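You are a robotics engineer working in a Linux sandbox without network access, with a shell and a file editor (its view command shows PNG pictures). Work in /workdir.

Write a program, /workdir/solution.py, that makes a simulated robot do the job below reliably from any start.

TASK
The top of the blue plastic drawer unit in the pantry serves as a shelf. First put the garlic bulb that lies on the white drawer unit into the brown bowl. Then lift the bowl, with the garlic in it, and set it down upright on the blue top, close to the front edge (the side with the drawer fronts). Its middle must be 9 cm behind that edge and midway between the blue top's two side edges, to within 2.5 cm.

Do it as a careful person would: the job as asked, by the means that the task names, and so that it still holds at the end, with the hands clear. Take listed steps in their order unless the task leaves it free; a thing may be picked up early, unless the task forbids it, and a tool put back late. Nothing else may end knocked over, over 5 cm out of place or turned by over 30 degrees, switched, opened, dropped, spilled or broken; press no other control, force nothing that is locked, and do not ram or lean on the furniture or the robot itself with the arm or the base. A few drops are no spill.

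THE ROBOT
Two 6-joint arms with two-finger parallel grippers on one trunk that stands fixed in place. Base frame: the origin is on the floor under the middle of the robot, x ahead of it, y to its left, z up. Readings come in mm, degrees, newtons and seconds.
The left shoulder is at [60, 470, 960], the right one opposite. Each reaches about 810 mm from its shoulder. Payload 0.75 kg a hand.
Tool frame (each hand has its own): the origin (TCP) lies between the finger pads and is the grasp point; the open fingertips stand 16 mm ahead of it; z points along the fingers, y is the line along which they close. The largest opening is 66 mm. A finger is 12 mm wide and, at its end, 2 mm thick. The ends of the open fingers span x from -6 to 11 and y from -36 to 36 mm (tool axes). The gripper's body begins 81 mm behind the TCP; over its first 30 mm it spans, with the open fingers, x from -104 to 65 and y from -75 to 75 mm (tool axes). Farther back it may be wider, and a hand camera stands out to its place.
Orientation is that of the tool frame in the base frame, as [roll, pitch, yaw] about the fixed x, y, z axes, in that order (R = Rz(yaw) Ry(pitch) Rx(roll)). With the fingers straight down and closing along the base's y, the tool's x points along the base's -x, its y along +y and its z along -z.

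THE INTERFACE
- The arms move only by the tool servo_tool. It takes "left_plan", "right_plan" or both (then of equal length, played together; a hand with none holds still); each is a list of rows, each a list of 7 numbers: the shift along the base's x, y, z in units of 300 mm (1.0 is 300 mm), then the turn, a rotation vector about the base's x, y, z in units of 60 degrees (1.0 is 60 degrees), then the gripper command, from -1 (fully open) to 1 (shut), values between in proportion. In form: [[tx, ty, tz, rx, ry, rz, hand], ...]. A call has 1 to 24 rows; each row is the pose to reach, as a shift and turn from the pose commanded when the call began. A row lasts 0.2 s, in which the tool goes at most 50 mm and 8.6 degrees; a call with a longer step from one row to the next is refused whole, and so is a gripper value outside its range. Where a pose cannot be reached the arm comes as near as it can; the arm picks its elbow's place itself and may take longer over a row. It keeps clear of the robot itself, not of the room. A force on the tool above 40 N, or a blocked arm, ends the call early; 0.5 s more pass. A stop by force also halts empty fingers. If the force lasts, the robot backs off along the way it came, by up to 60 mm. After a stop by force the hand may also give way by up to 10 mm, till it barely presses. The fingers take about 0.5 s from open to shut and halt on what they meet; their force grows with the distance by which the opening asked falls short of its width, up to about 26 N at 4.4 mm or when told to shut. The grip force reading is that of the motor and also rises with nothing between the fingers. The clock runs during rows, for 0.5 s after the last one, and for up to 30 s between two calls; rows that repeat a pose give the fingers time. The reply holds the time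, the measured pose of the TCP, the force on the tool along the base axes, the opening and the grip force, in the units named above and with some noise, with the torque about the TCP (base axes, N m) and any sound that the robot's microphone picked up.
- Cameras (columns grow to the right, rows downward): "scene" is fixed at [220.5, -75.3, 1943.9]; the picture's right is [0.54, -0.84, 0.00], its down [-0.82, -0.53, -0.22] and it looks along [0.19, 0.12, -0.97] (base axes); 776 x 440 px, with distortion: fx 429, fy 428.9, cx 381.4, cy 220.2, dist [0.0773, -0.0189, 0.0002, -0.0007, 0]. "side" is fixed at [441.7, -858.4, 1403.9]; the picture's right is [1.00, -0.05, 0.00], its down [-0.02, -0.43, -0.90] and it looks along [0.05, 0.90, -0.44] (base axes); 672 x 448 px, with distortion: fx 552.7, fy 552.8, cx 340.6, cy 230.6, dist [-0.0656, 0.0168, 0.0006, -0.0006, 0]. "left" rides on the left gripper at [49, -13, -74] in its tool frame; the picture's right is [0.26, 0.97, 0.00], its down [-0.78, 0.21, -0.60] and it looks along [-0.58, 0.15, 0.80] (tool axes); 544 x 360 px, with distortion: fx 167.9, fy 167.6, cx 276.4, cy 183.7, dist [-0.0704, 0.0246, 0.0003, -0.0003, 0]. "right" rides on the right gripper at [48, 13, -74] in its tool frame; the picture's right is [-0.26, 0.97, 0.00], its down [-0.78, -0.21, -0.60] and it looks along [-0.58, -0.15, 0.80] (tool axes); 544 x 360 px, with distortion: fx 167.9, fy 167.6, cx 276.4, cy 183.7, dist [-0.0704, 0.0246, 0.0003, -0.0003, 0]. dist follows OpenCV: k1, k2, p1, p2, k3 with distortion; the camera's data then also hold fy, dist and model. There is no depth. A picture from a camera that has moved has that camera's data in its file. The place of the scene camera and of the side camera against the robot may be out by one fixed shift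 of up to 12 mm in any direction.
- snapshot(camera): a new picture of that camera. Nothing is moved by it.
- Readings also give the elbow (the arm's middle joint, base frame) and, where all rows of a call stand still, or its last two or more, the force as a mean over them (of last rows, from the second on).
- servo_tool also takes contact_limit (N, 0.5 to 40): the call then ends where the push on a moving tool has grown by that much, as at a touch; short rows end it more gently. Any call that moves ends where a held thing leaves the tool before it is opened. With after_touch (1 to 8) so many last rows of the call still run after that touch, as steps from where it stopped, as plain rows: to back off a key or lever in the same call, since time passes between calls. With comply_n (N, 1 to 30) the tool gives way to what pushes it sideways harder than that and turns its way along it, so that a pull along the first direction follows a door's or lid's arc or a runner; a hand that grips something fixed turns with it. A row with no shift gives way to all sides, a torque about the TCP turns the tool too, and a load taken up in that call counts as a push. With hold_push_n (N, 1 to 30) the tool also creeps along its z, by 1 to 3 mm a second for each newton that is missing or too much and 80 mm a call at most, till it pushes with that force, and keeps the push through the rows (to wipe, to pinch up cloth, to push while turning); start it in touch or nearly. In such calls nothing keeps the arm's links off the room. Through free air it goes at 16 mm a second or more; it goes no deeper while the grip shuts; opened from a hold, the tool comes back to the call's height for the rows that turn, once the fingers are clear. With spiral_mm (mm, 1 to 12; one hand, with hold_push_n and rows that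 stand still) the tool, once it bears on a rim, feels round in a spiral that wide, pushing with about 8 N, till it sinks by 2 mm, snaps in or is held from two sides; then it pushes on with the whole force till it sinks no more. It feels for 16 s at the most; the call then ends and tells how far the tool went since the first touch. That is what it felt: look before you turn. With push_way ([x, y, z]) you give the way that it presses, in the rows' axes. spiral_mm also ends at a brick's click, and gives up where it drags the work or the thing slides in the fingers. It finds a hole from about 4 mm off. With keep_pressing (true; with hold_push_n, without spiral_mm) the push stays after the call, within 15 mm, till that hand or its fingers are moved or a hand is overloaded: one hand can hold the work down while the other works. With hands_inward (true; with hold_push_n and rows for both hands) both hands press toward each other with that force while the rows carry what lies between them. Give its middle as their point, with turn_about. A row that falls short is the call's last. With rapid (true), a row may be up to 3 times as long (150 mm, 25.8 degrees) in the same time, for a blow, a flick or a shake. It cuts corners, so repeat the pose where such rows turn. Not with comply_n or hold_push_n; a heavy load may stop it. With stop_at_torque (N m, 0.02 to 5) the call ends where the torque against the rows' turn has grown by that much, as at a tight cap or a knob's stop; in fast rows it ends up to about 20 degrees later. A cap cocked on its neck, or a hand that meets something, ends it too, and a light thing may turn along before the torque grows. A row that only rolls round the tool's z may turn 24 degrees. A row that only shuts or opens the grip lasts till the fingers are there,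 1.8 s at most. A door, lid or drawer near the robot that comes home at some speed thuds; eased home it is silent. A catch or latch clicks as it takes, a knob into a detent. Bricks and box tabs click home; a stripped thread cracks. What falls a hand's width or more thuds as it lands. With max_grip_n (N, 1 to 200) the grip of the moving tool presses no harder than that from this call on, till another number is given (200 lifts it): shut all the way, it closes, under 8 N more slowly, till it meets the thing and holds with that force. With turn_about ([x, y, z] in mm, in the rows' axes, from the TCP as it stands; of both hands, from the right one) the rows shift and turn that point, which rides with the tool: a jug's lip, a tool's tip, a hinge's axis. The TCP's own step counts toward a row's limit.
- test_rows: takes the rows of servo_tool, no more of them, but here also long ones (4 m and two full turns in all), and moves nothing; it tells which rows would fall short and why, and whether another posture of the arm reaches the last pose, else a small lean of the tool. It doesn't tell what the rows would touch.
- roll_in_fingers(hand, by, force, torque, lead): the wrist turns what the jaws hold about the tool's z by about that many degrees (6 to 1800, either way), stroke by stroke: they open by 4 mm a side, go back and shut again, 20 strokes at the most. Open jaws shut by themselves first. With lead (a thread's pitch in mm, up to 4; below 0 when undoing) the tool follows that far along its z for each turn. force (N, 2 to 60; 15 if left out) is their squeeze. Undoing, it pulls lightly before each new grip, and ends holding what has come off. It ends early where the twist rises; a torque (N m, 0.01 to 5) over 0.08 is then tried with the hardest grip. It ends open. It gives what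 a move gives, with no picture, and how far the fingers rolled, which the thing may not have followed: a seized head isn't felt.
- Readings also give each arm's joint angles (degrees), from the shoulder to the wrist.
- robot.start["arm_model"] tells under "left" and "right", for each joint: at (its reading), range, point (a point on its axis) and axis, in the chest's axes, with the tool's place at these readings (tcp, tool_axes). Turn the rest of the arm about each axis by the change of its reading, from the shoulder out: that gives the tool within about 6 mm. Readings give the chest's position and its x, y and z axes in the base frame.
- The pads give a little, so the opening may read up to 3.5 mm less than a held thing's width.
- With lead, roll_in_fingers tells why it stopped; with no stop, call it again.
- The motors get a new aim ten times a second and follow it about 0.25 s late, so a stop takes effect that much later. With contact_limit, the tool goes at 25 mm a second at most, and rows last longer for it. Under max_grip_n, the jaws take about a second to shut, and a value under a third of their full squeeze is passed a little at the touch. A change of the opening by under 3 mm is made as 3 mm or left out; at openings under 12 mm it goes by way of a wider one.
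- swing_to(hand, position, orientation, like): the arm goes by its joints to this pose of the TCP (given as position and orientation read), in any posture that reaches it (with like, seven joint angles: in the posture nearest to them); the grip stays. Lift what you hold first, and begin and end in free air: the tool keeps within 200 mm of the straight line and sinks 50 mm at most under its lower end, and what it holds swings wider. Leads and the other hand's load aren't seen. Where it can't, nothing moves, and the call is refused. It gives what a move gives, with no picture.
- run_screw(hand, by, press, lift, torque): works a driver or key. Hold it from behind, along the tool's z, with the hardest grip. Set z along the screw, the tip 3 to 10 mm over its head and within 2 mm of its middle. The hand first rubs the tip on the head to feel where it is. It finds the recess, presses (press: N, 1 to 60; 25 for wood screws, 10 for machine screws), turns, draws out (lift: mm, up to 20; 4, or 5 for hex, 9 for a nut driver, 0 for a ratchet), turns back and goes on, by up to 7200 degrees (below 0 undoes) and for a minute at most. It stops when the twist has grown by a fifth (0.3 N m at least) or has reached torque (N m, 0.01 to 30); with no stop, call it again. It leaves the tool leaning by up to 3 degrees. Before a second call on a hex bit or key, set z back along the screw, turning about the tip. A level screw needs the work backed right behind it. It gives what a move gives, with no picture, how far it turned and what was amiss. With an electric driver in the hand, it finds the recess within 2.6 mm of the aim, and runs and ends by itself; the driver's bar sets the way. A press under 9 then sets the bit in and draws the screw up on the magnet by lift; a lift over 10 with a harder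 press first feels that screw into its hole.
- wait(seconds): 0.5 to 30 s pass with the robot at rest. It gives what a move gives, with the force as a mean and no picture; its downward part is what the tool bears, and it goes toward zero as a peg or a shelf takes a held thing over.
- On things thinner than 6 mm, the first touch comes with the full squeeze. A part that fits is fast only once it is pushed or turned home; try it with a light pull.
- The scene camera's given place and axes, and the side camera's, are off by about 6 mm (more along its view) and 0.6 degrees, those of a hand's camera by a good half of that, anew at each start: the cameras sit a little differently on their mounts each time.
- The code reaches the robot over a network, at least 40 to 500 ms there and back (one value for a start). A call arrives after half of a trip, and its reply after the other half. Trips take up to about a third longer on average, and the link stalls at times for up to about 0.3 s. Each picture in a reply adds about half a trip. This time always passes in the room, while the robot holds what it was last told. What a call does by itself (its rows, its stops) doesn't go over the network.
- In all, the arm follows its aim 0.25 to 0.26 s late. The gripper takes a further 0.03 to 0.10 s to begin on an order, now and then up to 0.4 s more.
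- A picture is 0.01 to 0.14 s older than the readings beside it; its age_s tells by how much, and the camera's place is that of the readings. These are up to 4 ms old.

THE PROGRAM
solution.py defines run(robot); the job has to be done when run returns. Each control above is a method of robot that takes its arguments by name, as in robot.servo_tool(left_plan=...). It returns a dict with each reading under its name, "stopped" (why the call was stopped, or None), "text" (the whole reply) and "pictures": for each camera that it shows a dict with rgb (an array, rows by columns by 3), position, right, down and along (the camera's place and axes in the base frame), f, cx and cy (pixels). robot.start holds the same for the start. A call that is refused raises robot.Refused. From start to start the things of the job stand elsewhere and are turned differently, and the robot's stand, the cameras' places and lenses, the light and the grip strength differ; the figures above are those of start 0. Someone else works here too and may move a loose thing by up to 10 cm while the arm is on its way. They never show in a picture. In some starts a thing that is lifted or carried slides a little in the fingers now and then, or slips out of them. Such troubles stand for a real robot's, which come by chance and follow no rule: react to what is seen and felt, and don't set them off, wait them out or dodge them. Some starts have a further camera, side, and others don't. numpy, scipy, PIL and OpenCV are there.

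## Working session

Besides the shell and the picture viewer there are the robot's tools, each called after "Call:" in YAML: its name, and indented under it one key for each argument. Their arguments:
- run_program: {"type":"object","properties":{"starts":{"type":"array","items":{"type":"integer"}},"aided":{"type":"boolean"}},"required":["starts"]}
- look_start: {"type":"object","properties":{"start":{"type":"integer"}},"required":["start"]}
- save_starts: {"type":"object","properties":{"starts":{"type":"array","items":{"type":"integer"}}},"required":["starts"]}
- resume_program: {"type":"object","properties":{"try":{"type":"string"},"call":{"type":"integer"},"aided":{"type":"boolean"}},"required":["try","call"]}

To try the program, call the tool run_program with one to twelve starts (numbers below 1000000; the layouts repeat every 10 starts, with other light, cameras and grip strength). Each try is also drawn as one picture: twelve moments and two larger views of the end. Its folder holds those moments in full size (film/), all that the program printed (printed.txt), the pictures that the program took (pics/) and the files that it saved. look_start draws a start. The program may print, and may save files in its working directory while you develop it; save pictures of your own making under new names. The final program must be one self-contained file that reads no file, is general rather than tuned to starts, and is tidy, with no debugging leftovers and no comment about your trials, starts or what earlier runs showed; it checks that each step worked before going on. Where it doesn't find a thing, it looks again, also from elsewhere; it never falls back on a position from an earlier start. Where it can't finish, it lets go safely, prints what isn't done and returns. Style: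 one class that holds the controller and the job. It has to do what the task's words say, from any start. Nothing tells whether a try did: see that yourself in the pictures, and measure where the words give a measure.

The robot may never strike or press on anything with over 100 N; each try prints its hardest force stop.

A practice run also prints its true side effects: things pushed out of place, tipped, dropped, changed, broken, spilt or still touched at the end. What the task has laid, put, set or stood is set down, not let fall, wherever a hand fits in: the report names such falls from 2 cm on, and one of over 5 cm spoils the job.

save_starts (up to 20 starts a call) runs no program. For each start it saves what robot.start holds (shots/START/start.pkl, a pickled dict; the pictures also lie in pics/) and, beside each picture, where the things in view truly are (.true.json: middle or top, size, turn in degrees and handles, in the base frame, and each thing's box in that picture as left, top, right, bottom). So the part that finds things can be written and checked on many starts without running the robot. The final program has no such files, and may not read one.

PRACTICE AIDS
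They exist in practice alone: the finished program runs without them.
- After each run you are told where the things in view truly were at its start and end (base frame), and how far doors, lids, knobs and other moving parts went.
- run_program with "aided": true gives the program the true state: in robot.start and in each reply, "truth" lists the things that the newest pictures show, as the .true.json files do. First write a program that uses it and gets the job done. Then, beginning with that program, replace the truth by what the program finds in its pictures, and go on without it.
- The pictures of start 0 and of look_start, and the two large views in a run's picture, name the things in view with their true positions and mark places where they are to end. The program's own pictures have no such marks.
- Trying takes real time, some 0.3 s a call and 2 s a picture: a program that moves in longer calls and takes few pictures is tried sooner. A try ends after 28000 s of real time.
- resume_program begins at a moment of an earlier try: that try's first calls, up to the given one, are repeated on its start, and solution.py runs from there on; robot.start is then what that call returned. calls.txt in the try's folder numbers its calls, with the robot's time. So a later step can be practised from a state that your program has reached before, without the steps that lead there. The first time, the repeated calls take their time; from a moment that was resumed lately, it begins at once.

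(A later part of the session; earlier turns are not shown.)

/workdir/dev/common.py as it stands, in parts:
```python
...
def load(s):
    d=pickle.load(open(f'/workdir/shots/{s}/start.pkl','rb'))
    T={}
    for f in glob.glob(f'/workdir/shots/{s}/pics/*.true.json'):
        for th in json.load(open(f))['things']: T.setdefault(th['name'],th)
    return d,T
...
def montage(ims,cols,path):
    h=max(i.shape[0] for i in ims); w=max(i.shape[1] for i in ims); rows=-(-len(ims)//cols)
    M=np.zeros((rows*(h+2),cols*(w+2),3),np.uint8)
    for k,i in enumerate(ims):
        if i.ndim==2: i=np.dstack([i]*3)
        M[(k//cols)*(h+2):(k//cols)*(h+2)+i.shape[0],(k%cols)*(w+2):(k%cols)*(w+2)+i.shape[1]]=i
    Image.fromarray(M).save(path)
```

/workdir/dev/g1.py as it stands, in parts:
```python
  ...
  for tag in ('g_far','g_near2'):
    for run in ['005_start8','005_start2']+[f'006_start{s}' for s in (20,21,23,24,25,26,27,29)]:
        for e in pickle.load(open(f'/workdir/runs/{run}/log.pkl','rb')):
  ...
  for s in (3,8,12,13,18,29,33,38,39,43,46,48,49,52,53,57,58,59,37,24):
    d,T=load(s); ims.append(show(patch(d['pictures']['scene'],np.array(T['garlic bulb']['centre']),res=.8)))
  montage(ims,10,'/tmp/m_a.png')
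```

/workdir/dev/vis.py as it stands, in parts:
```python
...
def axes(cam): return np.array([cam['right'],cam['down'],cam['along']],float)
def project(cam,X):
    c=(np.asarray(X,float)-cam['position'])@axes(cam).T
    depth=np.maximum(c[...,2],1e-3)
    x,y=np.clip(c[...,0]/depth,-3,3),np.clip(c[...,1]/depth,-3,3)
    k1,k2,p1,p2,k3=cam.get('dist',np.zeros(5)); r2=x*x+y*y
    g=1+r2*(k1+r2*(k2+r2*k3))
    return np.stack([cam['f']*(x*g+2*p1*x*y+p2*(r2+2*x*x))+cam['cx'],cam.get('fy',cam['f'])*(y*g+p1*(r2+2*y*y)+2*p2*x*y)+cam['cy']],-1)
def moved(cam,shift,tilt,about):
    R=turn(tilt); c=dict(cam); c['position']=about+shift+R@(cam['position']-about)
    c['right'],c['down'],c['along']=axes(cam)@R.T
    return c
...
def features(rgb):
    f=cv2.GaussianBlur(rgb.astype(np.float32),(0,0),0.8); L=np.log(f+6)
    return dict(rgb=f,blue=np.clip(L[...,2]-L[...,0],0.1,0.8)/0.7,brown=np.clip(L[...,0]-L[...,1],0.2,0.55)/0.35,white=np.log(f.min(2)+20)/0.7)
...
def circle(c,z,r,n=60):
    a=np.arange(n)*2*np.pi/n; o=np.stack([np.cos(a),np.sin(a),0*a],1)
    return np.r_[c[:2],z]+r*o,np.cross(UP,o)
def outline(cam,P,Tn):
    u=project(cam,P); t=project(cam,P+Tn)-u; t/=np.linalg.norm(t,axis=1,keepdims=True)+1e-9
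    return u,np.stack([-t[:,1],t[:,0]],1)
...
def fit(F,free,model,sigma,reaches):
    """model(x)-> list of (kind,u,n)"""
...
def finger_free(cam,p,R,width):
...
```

View /tmp/m_a.png

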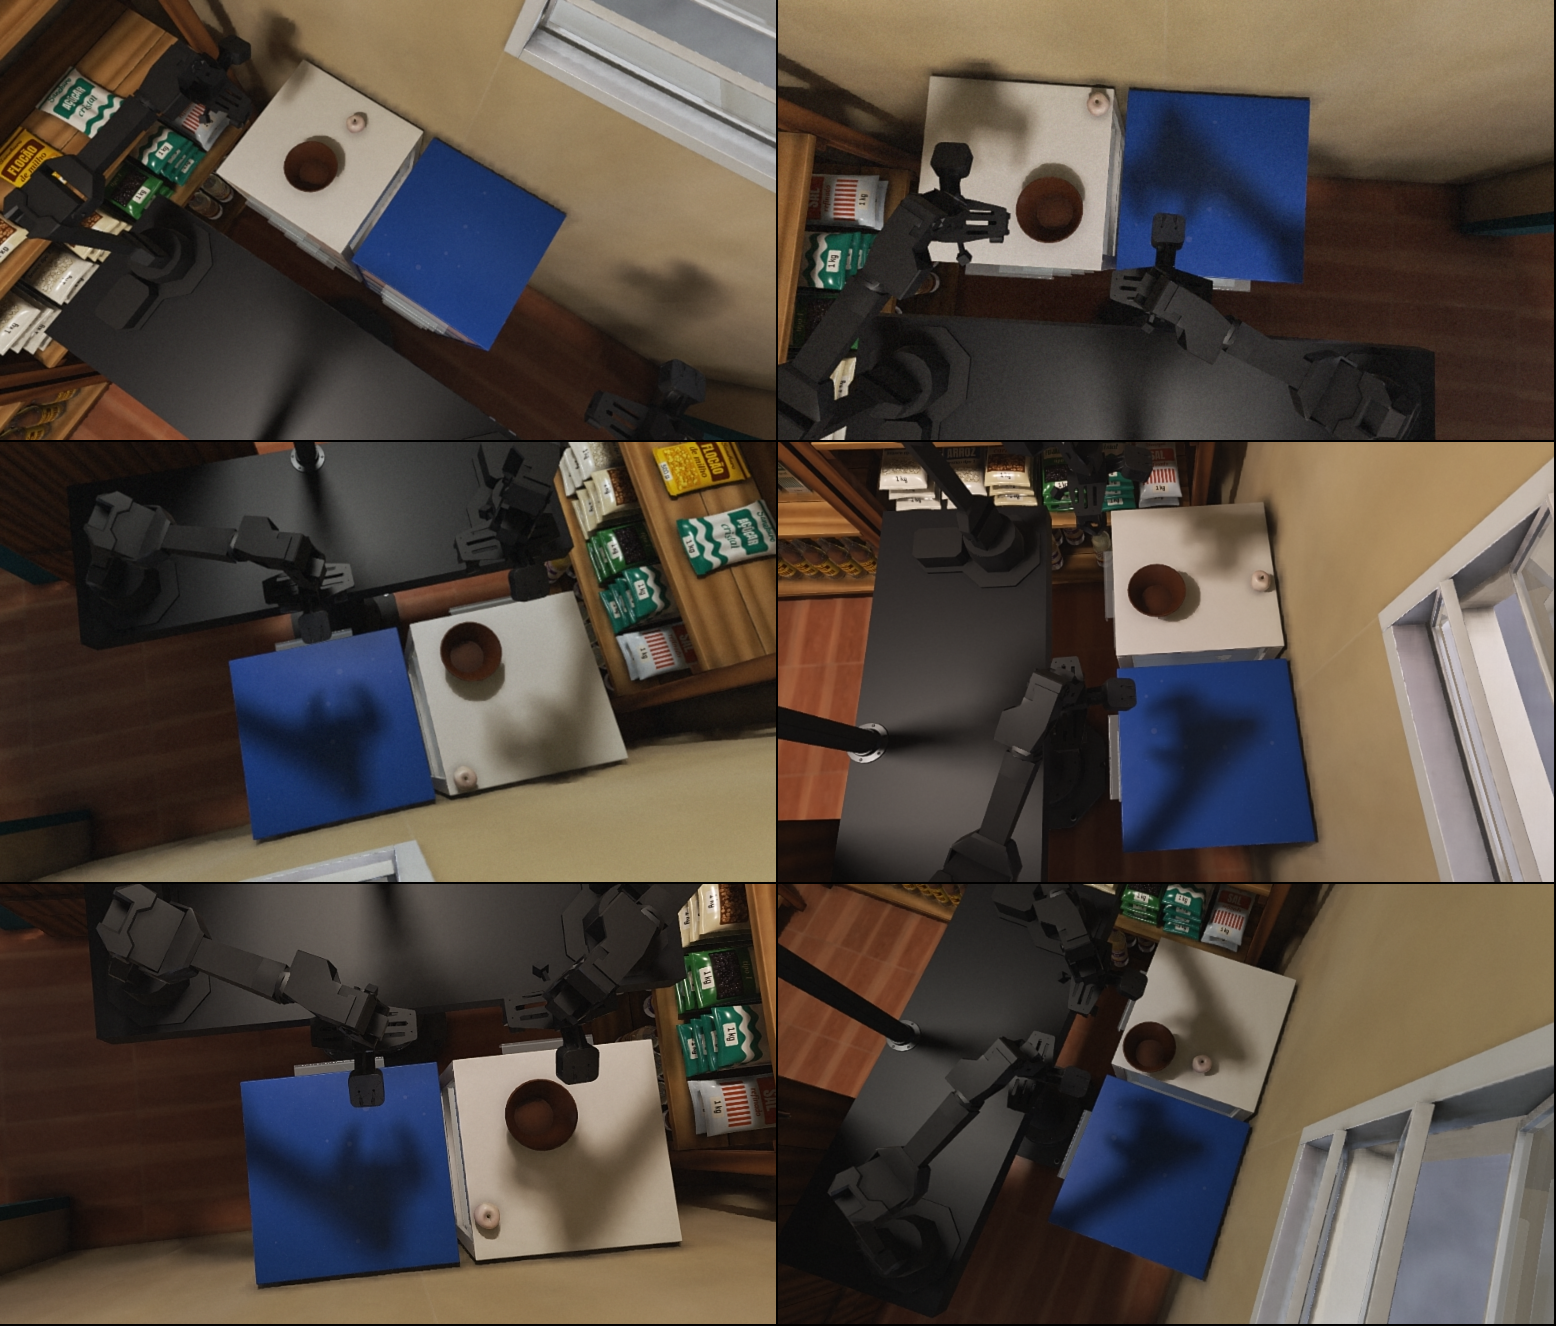

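View /tmp/m_b.png

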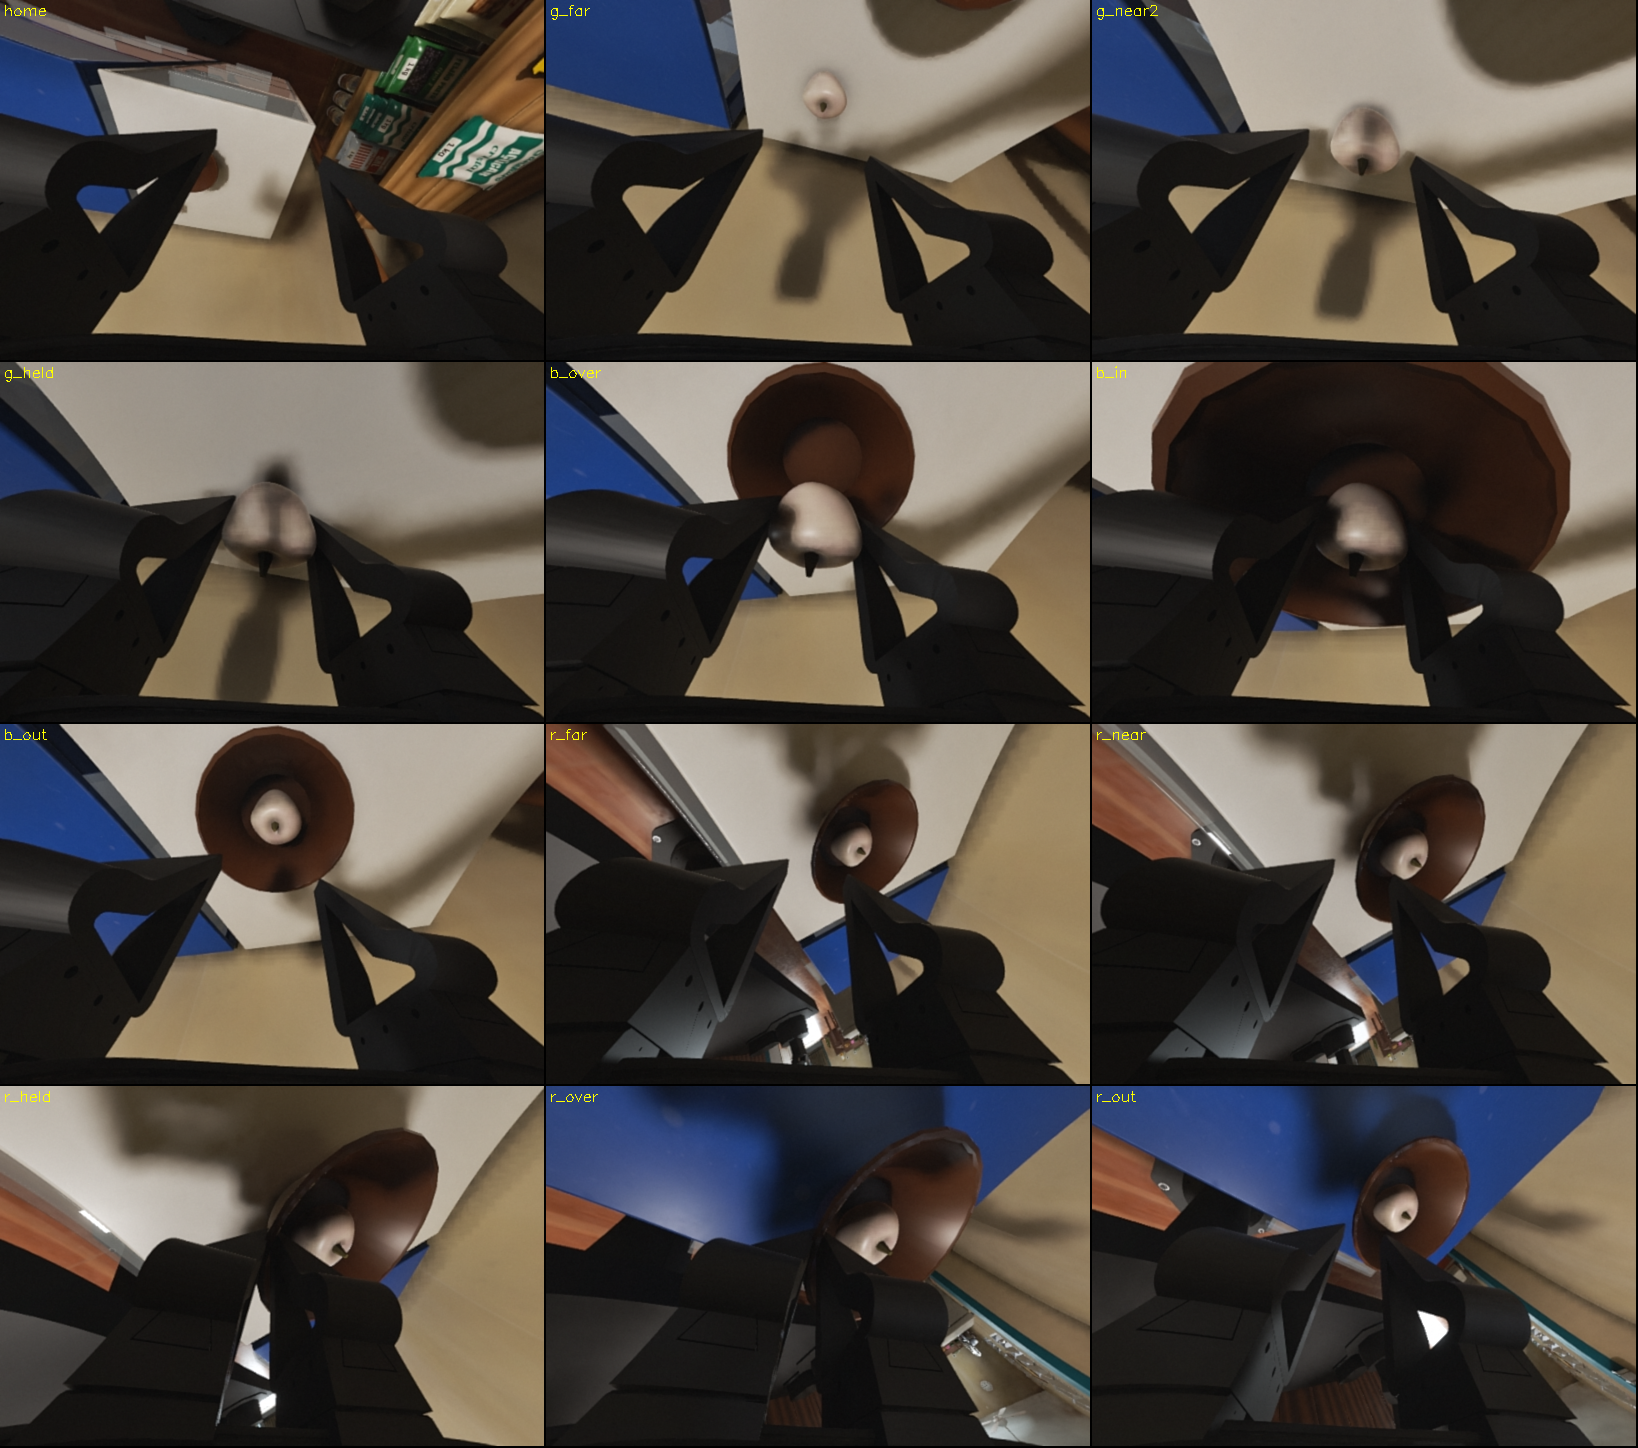

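```bash
cd /workdir/dev; cat > f1.py <<'E'
from common import load, montage, pickle
from vis import *
np.set_printoptions(precision=1,suppress=True,linewidth=200)
ims=[]
for run in ['006_start24','006_start21','006_start27','006_start20']:
    for e in pickle.load(open(f'/workdir/runs/{run}/log.pkl','rb')):
        if e['cam']=='left' and e['tag']=='b_out':
            cam=e['pic']; st=e['state']; p=np.array(st['left_position']); R=Rotation.from_euler('xyz',st['left_orientation'],degrees=True).as_matrix(); w=st['left_width']
            print(R.T@(cam['position']-p), (axes(cam)@R).round(2).tolist(), cam['f'],cam['cx'],cam['cy'],w)
            im=(255*(cam['rgb']/255.)**.6).astype(np.uint8); im=cv2.resize(im,None,fx=3,fy=3,interpolation=cv2.INTER_CUBIC)
            for s in (-1,1):
                for P in ([(6,s*w/2,16),(-6,s*w/2,16),(-30,s*w/2,-50)],[(6,s*(w/2+2),16),(30,s*(w/2+25),-50)],[(6,s*(w/2),16),(30,s*(w/2),-50)]):
                    P=np.array(P,float); P=np.vstack([np.linspace(a,b,12) for a,b in zip(P,P[1:])])
                    for a in project(cam,P@R.T+p): cv2.circle(im,tuple(map(int,np.clip(a*3+1,-99,9999))),2,(255,0,0),-1)
            ims.append(im[300:1000,400:1300])
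montage(ims,2,'/tmp/m_a.png')
E
python f1.py
```

```text
[ 49.  -14.  -74.9] [[0.26, 0.97, -0.0], [-0.78, 0.2, -0.6], [-0.58, 0.16, 0.8]] 167.9 276.4 183.7 60.1
[ 45.2 -11.  -69.9] [[0.26, 0.97, 0.0], [-0.77, 0.21, -0.6], [-0.58, 0.15, 0.8]] 167.9 276.4 183.7 59.8
[ 48.  -12.3 -74.3] [[0.26, 0.97, -0.0], [-0.78, 0.21, -0.6], [-0.58, 0.15, 0.8]] 167.9 276.4 183.7 60.5
[ 47.7 -13.6 -74.9] [[0.26, 0.97, 0.0], [-0.77, 0.21, -0.6], [-0.58, 0.15, 0.8]] 167.9 276.4 183.7 59.8
```

View /tmp/m_a.png

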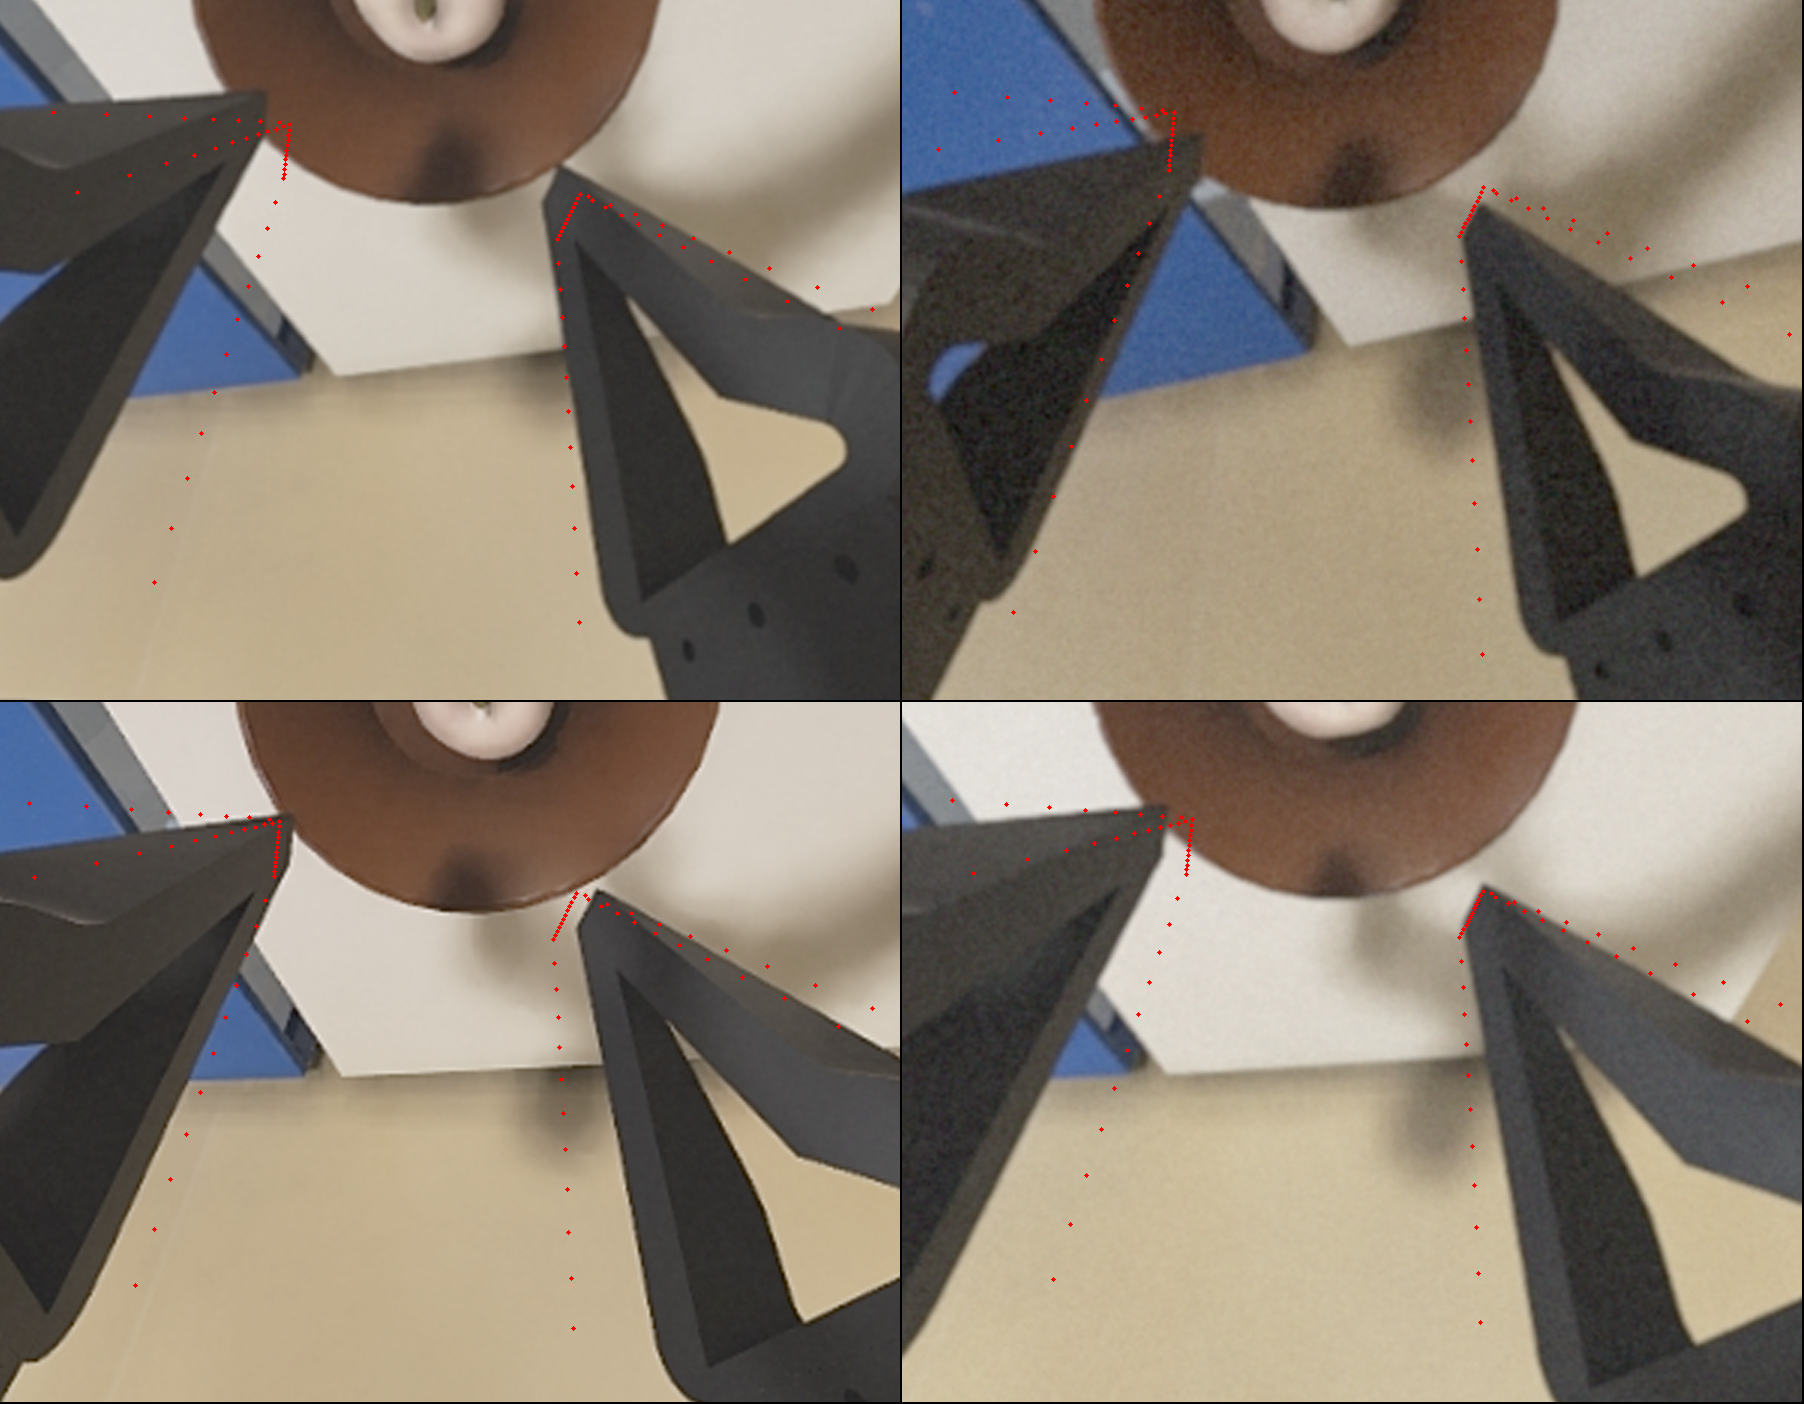

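```bash
cd /workdir/dev; cat > f2.py <<'E'
from common import load, montage, pickle
from vis import *
from scipy.optimize import least_squares
np.set_printoptions(precision=1,suppress=True,linewidth=200)
def edges(g,w):
    xa,xb,xc,yc,ta,xd,td=g; P=[];T=[]
    for s in(-1,1):
        for a,b,n in (((xd,td,-12),(xa,ta,16),12),((xa,0,16),(xb,0,16),4),((xb,0,16),(xc,yc,-35),16)):
            a=np.array(a)+[0,w/2,0]; b=np.array(b)+[0,w/2,0]; a[1]*=s; b[1]*=s
            t=(np.arange(n)+.7)/(n+.4); P.append(a+t[:,None]*(b-a)); T.append(np.tile(-s*(a-b)/np.linalg.norm(a-b),(n,1)))
    return np.vstack(P),np.vstack(T)
data={}
def add(key,cam,st):
    p=np.array(st['left_position']); R=Rotation.from_euler('xyz',st['left_orientation'],degrees=True).as_matrix()
    c=dict(cam); c['position']=R.T@(cam['position']-p); c['right'],c['down'],c['along']=axes(cam)@R
    F=features(cam['rgb']); F['dark']=-np.log(F['rgb'].max(2)+10)/.7
    data.setdefault(key,[]).append((c,F,st['left_width'],finger_free(cam,None,None,0)))
for run in ['005_start8','005_start2']+[f'006_start{s}' for s in (20,21,23,24,25,26,27,29)]:
    for e in pickle.load(open(f'/workdir/runs/{run}/log.pkl','rb')):
        if e['cam']=='left' and e['tag'] in('home','g_far','r_far'): add(run,e['pic'],e['state'])
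for s in range(30,60):
    d,T=load(s); add(s,d['pictures']['left'],d)
g=np.array([6,-4,-18,0,1.,14,8])
Z=np.zeros(3)
for it in range(3):
    obs=[]; X={}; ims=[]
    for key,v in data.items():
        xs=[]
        for c,F,w,free in v:
            P,T=edges(g,w)
            model=lambda x:[('dark',*outline(moved(c,x,Z,c['position']),P,T))]
            x,hit,vis,pts,sd=fit(F,free,model,[4,4,4],[18,12,8,5,3,3]); xs.append(x)
            if it==2: print(key,w,x,hit.sum(),sd)
            if hit.sum()>30: obs.append((key,c,w,hit,pts))
            if it==2 and len(xs)==1 and len(ims)<12:
                im=cv2.resize((255*(c['rgb']/255.)**.6).astype(np.uint8),None,fx=2,fy=2)
                for a,h in zip(model(x)[0][1],hit): cv2.circle(im,tuple(map(int,a*2+.5)),2,(0,255,0) if h else (255,0,0),-1)
                ims.append(im[200:650,280:830])
        X[key]=np.median(xs,0)
    keys=sorted({o[0] for o in obs},key=str)
    def res(v):
        out=[(v[:7]-[6,-4,-18,0,1,14,8])/10]
        M=v[7:].reshape(-1,3); out.append(M.ravel()/4)
        for key,c,w,hit,pts in obs:
            u,n=outline(moved(c,M[keys.index(key)],Z,c['position']),*edges(v[:7],w)); out.append(((pts-u)*n).sum(1)[hit]/2)
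        return np.concatenate(out)
    r=least_squares(res,np.r_[g,np.ravel([X[k] for k in keys])],max_nfev=6); g=r.x[:7]; M=r.x[7:].reshape(-1,3)
    print(g,len(keys),M.mean(0),M.std(0),np.sqrt((r.fun[7+M.size:]**2).mean())*2)
montage(ims,3,'/tmp/m_a.png')
E
python f2.py
```

```text
[  7.3  -1.6 -16.8   1.6   4.1  14.4  12.4] 35 [-0.   0.1 -0.3] [2.9 2.1 2. ] 0.9194349088076849
[  7.4  -1.7 -19.9   4.6   4.4  13.4  15.5] 39 [-0.   0.  -0.5] [3.1 2.2 2.8] 0.9363879537139201
005_start8 66.0 [-4.3  2.3  3.1] 46 [0.2 0.1 0.7]
005_start8 66.0 [-3.4  3.9  4.1] 64 [0.2 0.1 0.5]
005_start8 35.7 [-4.4  1.3  1.8] 44 [0.7 0.5 2. ]
005_start2 65.9 [ 3.1  1.7 -2.6] 49 [0.2 0.1 0.7]
005_start2 65.9 [ 4.2  2.9 -2. ] 64 [0.2 0.1 0.7]
005_start2 35.9 [ 2.7  2.6 -1. ] 56 [0.5 0.2 1.2]
006_start20 66.1 [-2.6  2.7  3.3] 53 [0.3 0.2 0.7]
006_start20 66.1 [-3.   4.2  4.5] 64 [0.2 0.1 0.6]
006_start20 36.0 [-3.2  2.4  5.3] 57 [0.3 0.2 1. ]
006_start21 65.9 [0.3 1.8 0. ] 18 [0.5 0.4 1.5]
006_start21 65.9 [ 7.8 -3.8 -5.7] 47 [0.5 0.5 1.5]
006_start21 35.8 [ 5.6 -1.4  0.9] 42 [0.5 0.3 1.4]
006_start23 66.0 [ 2.5 -1.1 -1.2] 24 [0.5 0.2 1.4]
006_start23 66.0 [-5.3 -3.   4.2] 64 [0.2 0.1 0.5]
006_start23 36.0 [-4.4 -3.3  3.8] 52 [0.3 0.2 1.1]
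006_start24 66.0 [-2.9  4.8 -3.4] 55 [0.2 0.1 0.7]
006_start24 66.0 [-2.1  5.3 -3.8] 62 [0.2 0.1 0.6]
006_start24 36.1 [-1.3  4.5 -2.8] 54 [0.4 0.2 1.1]
006_start25 66.0 [-4.4 -2.   2.8] 56 [0.2 0.1 0.6]
006_start25 66.0 [-1.8  0.3 -0.9] 54 [0.2 0.2 0.7]
006_start25 36.0 [-4.6  1.5  4.7] 59 [0.4 0.2 1.1]
006_start26 66.0 [ 2.9 -4.  -2.2] 58 [0.2 0.1 0.7]
006_start26 66.0 [ 3.8 -2.8 -3. ] 64 [0.2 0.1 0.7]
006_start26 36.3 [ 0.7 -3.6 -1. ] 60 [0.4 0.2 1.2]
006_start27 65.9 [ 1.  -2.3 -1.5] 36 [0.4 0.2 1.2]
006_start27 65.9 [-0.7 -2.9  1.7] 64 [0.2 0.1 0.6]
006_start27 36.5 [-1.7 -2.7  1.8] 60 [0.4 0.2 1. ]
006_start29 65.9 [ 3.3 -4.5 -0.6] 62 [0.2 0.2 0.7]
006_start29 65.9 [ 4.2 -3.2 -0.8] 64 [0.2 0.2 0.7]
006_start29 35.6 [ 1.5 -0.4  0.2] 30 [0.5 0.3 3.1]
30 66.1 [-6.1  1.3 -2.7] 57 [0.2 0.1 0.6]
31 66.0 [-3.2  0.6  1.1] 60 [0.2 0.1 0.6]
32 65.9 [-1.7  1.   2.3] 54 [0.2 0.2 0.7]
33 66.0 [ 3.6 -0.4 -0.7] 61 [0.2 0.1 0.6]
34 66.0 [0.6 3.9 1.8] 62 [0.2 0.1 0.6]
35 66.0 [ 4.2 -0.8 -3.7] 43 [0.3 0.2 1.1]
36 66.0 [-0.1  1.7  3.7] 62 [0.2 0.1 0.6]
37 66.1 [ 1.8 -0.1 -7. ] 56 [0.2 0.2 0.7]
38 66.0 [-1.4  1.9 -0.2] 59 [0.2 0.2 0.6]
39 66.1 [-2.6 -1.6  6.5] 59 [0.2 0.2 0.6]
40 66.0 [0.7 0.2 3.7] 46 [0.2 0.1 0.8]
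41 65.9 [-0.8  1.1 -1.2] 63 [0.2 0.1 0.6]
42 66.0 [ 0.9  2.1 -0. ] 50 [0.2 0.1 0.7]
43 66.0 [-4.7 -0.   3.1] 54 [0.2 0.1 0.6]
44 65.9 [-3.7  2.2  5.2] 53 [0.2 0.1 0.5]
45 66.0 [-3.2 -1.  -0.7] 53 [0.2 0.2 0.7]
46 65.9 [-1.8 -2.   1.8] 59 [0.2 0.1 0.7]
47 66.1 [ 1.6 -0.3  0.5] 64 [0.2 0.2 0.6]
48 65.9 [-3.8  1.6  3.2] 58 [0.2 0.1 0.6]
49 66.0 [-2.6  1.3  3.9] 60 [0.2 0.2 0.6]
50 66.0 [5.2 1.4 1.5] 55 [0.2 0.2 0.6]
51 66.1 [-1.9 -0.6  2.7] 61 [0.2 0.2 0.6]
52 65.9 [2.1 1.3 2. ] 63 [0.2 0.1 0.7]
53 66.1 [ 5.1  0.6 -2.9] 61 [0.2 0.2 0.6]
54 66.0 [-0.9 -2.2 -3. ] 54 [0.2 0.2 0.7]
55 65.9 [-1.6  1.7 -3.8] 43 [0.3 0.2 1. ]
56 66.0 [ 1.5 -3.3 -2.3] 63 [0.2 0.1 0.6]
57 66.0 [ 1.3  0.9 -0.3] 63 [0.2 0.1 0.6]
58 66.1 [-0.9  1.4 -0.4] 64 [0.2 0.1 0.7]
59 66.0 [ 1.1 -0.6 -0.9] 62 [0.2 0.1 0.7]
[  7.3  -1.6 -21.2   5.7   4.7  13.1  16.6] 40 [ 0.   0.1 -0.6] [3.2 2.1 3.1] 0.9774086742417585
```

View /tmp/m_a.png

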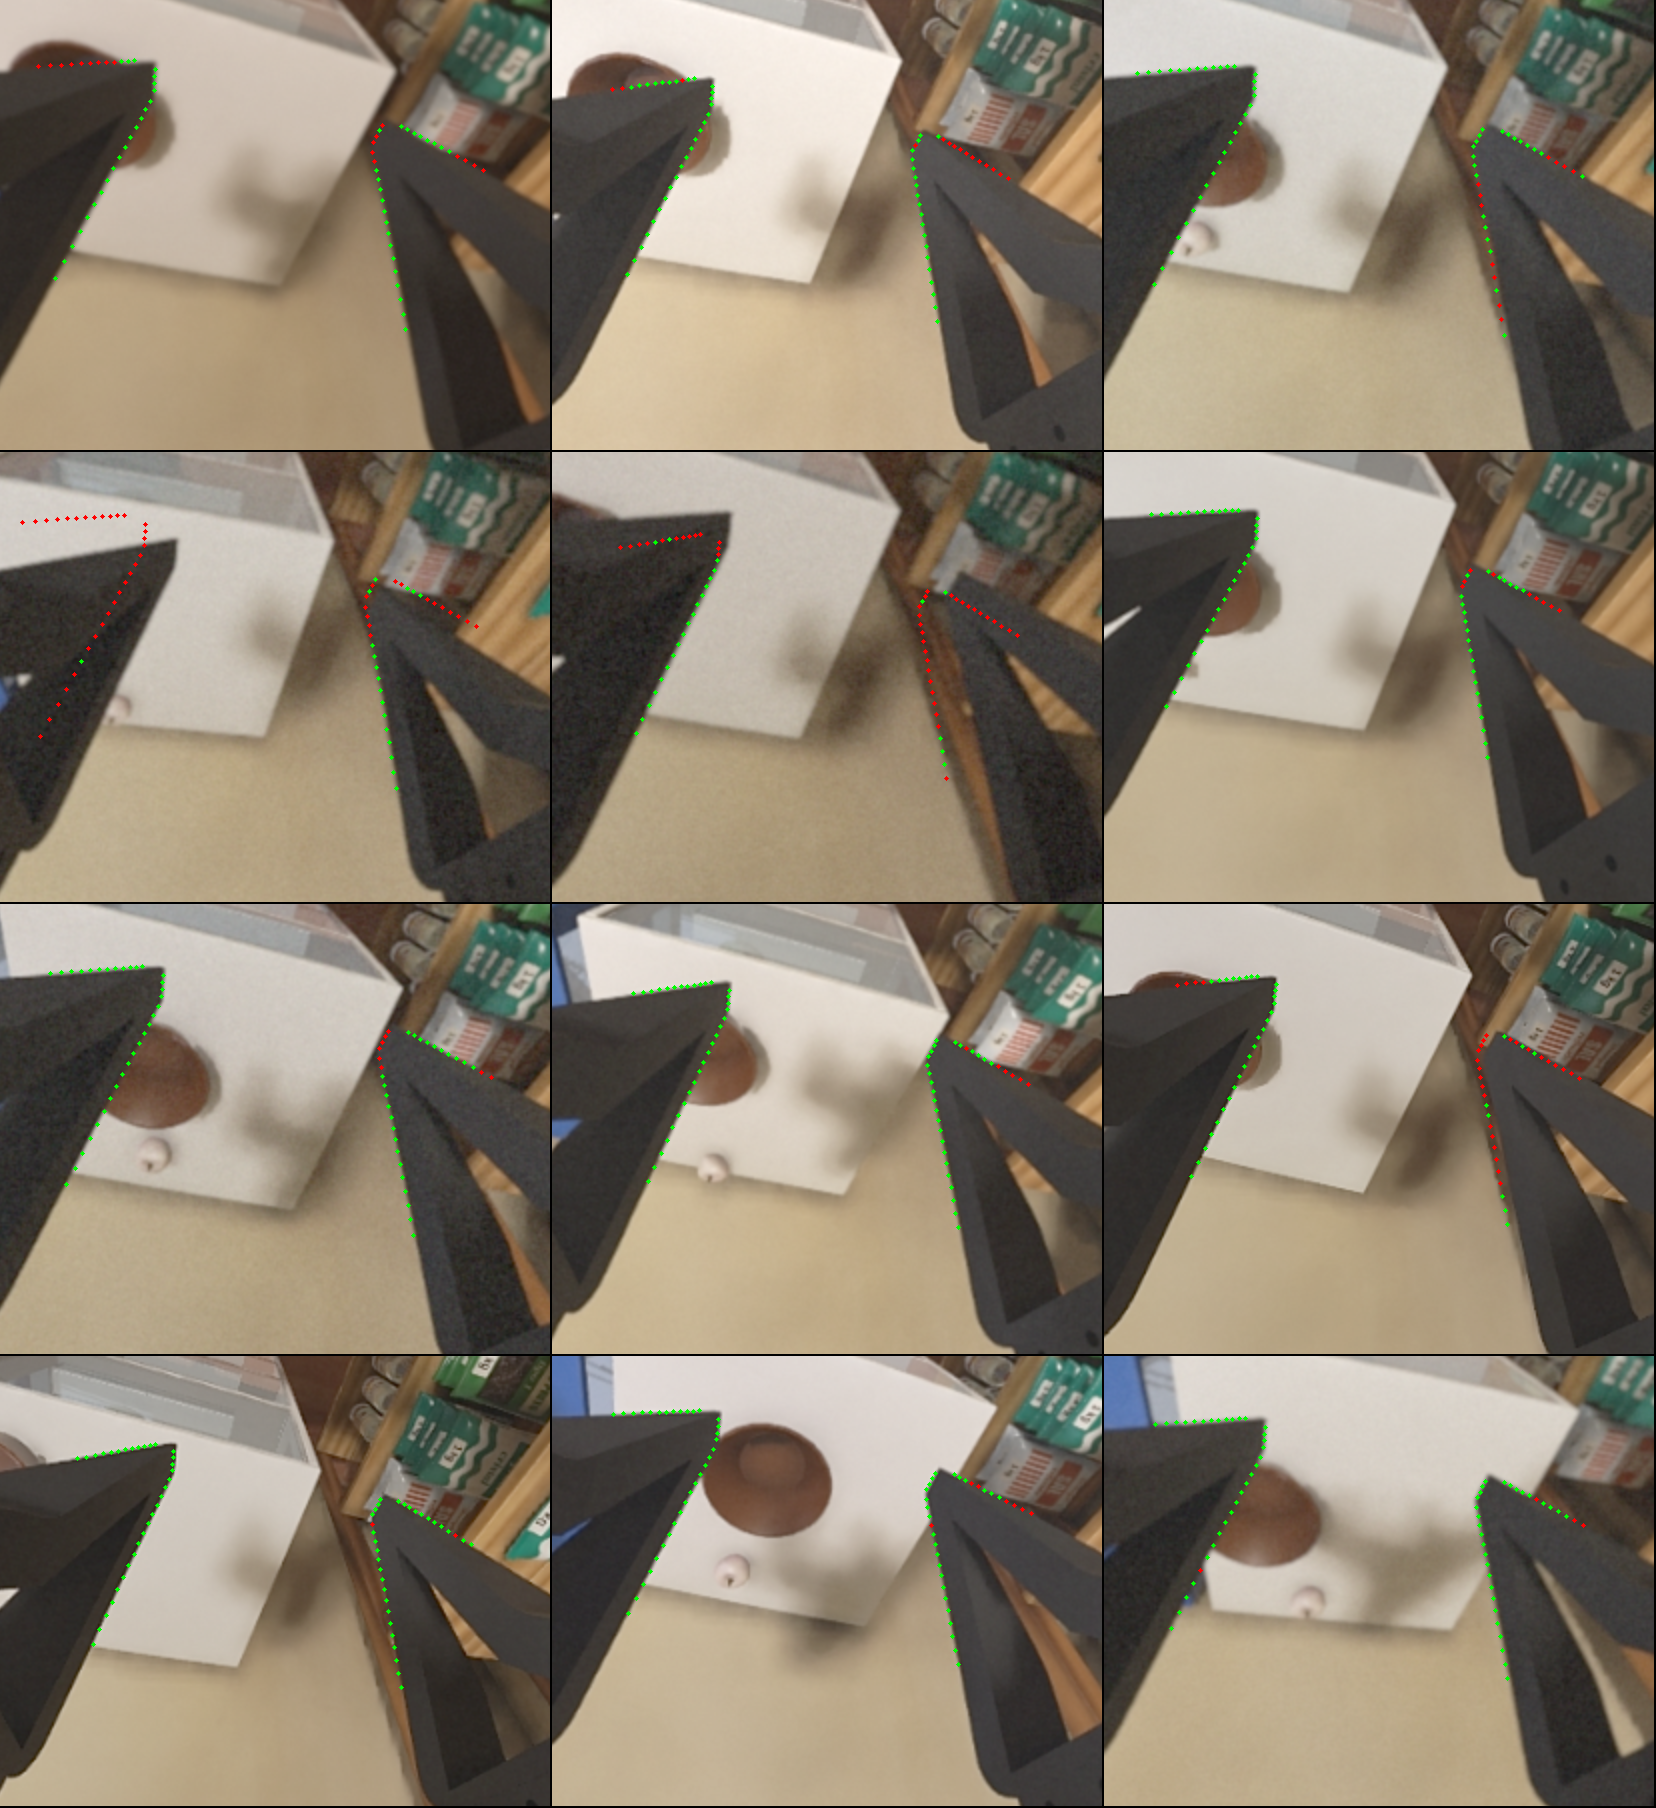

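```bash
cd /workdir/dev; sed -e "s/if hit.sum()>30:/if hit.sum()>54 and w>60:/" -e "s/g=np.array(\[6,-4,-18,0,1.,14,8\])/g=np.array([7.3,-1.6,-16,0,4.,14,12])/" -e "s|(v\[:7\]-\[6,-4,-18,0,1,14,8\])/10|(v[:7]-[6,-4,-18,0,2,14,8])/[5,5,10,.05,3,10,10]|" -e "s/if it==2: print(key,w,x,hit.sum(),sd)/pass/" f2.py > f3.py; python f3.py; python - <<'E'
from common import *
d,T=load(0); m=d['arm_model']['left']
for k in m: print(k,np.round(m[k],1).tolist() if not isinstance(m[k],str) else m[k])
print(T['garlic bulb']); print(T['dessert bowl'])
P=np.array([[*load(s)[0]['left_position'],*load(s)[0]['left_orientation'],*load(s)[0]['right_position']] for s in range(20)]); print(P.round(0))
E
```

```text
[  6.  -4. -18.   0.   2.  14.   8.] 0 [nan nan nan] [nan nan nan] nan
[  6.  -4. -18.   0.   2.  14.   8.] 0 [nan nan nan] [nan nan nan] nan
[  6.  -4. -18.   0.   2.  14.   8.] 0 [nan nan nan] [nan nan nan] nan
at [5.4, -2.1, 0.0, 87.8, -0.1, 95.0, 5.3]
range [[-175.0, 175.0], [-104.0, 70.0], [0.0, 0.0], [2.0, 178.0], [-175.0, 175.0], [-105.0, 126.0], [-175.0, 175.0]]
point [[60.0, 470.0, -48.0], [60.0, 470.0, 0.0], [60.0, 470.0, 0.0], [108.2, 465.5, 302.0], [306.8, 446.9, 317.2], [406.0, 437.6, 324.8], [404.9, 437.8, 220.1]]
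axis [[0.0, 0.0, -1.0], [0.1, 1.0, 0.0], [0.0, 0.0, 0.0], [0.1, 1.0, 0.0], [-1.0, 0.1, -0.1], [0.1, 1.0, 0.0], [0.0, -0.0, 1.0]]/workdir/dev/f3.py:48: RuntimeWarning: Mean of empty slice.
  print(g,len(keys),M.mean(0),M.std(0),np.sqrt((r.fun[7+M.size:]**2).mean())*2)
numpy/_core/_methods.py:136: RuntimeWarning: invalid value encountered in divide
  ret = um.true_divide(
numpy/_core/_methods.py:222: RuntimeWarning: Degrees of freedom <= 0 for slice
  ret = _var(a, axis=axis, dtype=dtype, out=out, ddof=ddof,
numpy/_core/_methods.py:180: RuntimeWarning: invalid value encountered in divide
  arrmean = um.true_divide(arrmean, div, out=arrmean,
numpy/_core/_methods.py:211: RuntimeWarning: invalid value encountered in divide
  ret = um.true_divide(
numpy/_core/_methods.py:144: RuntimeWarning: invalid value encountered in scalar divide
  ret = ret.dtype.type(ret / rcount)
Traceback (most recent call last):
  File "<stdin>", line 3, in <module>
numpy._core._exceptions._UFuncOutputCastingError: Cannot cast ufunc 'multiply' output from dtype('float64') to dtype('bool') with casting rule 'same_kind'
```

```bash
cd /workdir/dev; sed -e "s/if hit.sum()>30:/if hit.sum()>54 and w>60:/" -e "s/g=np.array(\[6,-4,-18,0,1.,14,8\])/g=np.array([7.3,-1.6,-21.2,5.7,4.7,13.1,16.6])/" -e "s/if it==2: print(key,w,x,hit.sum(),sd)/pass/" f2.py > f3.py; python f3.py; python - <<'E'
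from common import *
d,T=load(0); m=d['arm_model']['left']
print(list(m), m['tcp'])
print(T['garlic bulb']); print(T['dessert bowl'])
np.set_printoptions(suppress=True,linewidth=200)
P=np.array([[*load(s)[0]['left_position'],*load(s)[0]['left_orientation'],*load(s)[0]['right_position']] for s in range(14)]); print(P.round(0))
E
```

```text
[  7.9  -1.6 -19.3   4.8   2.9  13.7  14.6] 30 [-0.   0.3 -0.2] [3.1 2.3 3. ] 0.5599180295182004
[  8.   -1.5 -19.2   4.7   3.   13.9  14.3] 31 [-0.   0.3 -0.2] [3.1 2.3 2.9] 0.5533744065083028
[  8.   -1.5 -19.2   4.8   3.   14.   14.2] 31 [-0.   0.3 -0.2] [3.1 2.3 2.9] 0.5543477984647344
['at', 'range', 'point', 'axis', 'slides', 'tcp', 'tool_axes'] [403.9, 438.0, 125.1]
{'name': 'garlic bulb', 'centre': [602.0, 263.0, 898.0], 'size': [49.0, 49.0, 37.0], 'yaw': 59.0, 'tilt': 0, 'foot_top_z': [880.0, 917.0], 'box': [371, 203, 391, 224]}
{'name': 'dessert bowl', 'centre': [436.0, 281.0, 907.0], 'size': [130.0, 130.0, 53.0], 'yaw': 178.0, 'tilt': 0, 'foot_top_z': [880.0, 933.0], 'box': [276, 188, 336, 229]}
[[ 404.  438. 1085.  180.   -1. -180.  300. -470. 1158.]
 [ 314.  277. 1158.  180.   -0.  180.  284.  -58. 1083.]
 [ 323.  267. 1086.  180.   -0.  180.  288.  -40. 1083.]
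 [ 362.  291. 1085.  180.   -0. -180.  289.  -27. 1083.]
 [ 282.  214. 1124.  180.   -0.  180.  289.  -27. 1083.]
 [ 320.  359. 1086.  180.   -0.  180.  301. -471. 1158.]
 [ 277.  314. 1184.  180.   -0. -180.  289.  -25. 1083.]
 [ 348.  233. 1085.  180.   -0. -180.  290.  -16. 1085.]
 [ 312.  280. 1173.  180.   -0. -180.  288.  -39. 1083.]
 [ 306.  179. 1085.  180.   -0.  180.  280.  -75. 1084.]
 [ 347.  321. 1086.  180.   -0. -180.  288.  -34. 1082.]
 [ 328.  261. 1085.  180.   -0.  180.  290.  -21. 1082.]
 [ 313.  278. 1119.  180.   -0.  180.  301. -470. 1158.]
 [ 377.  296. 1085.  180.   -0.  180.  286.  -46. 1083.]]
```

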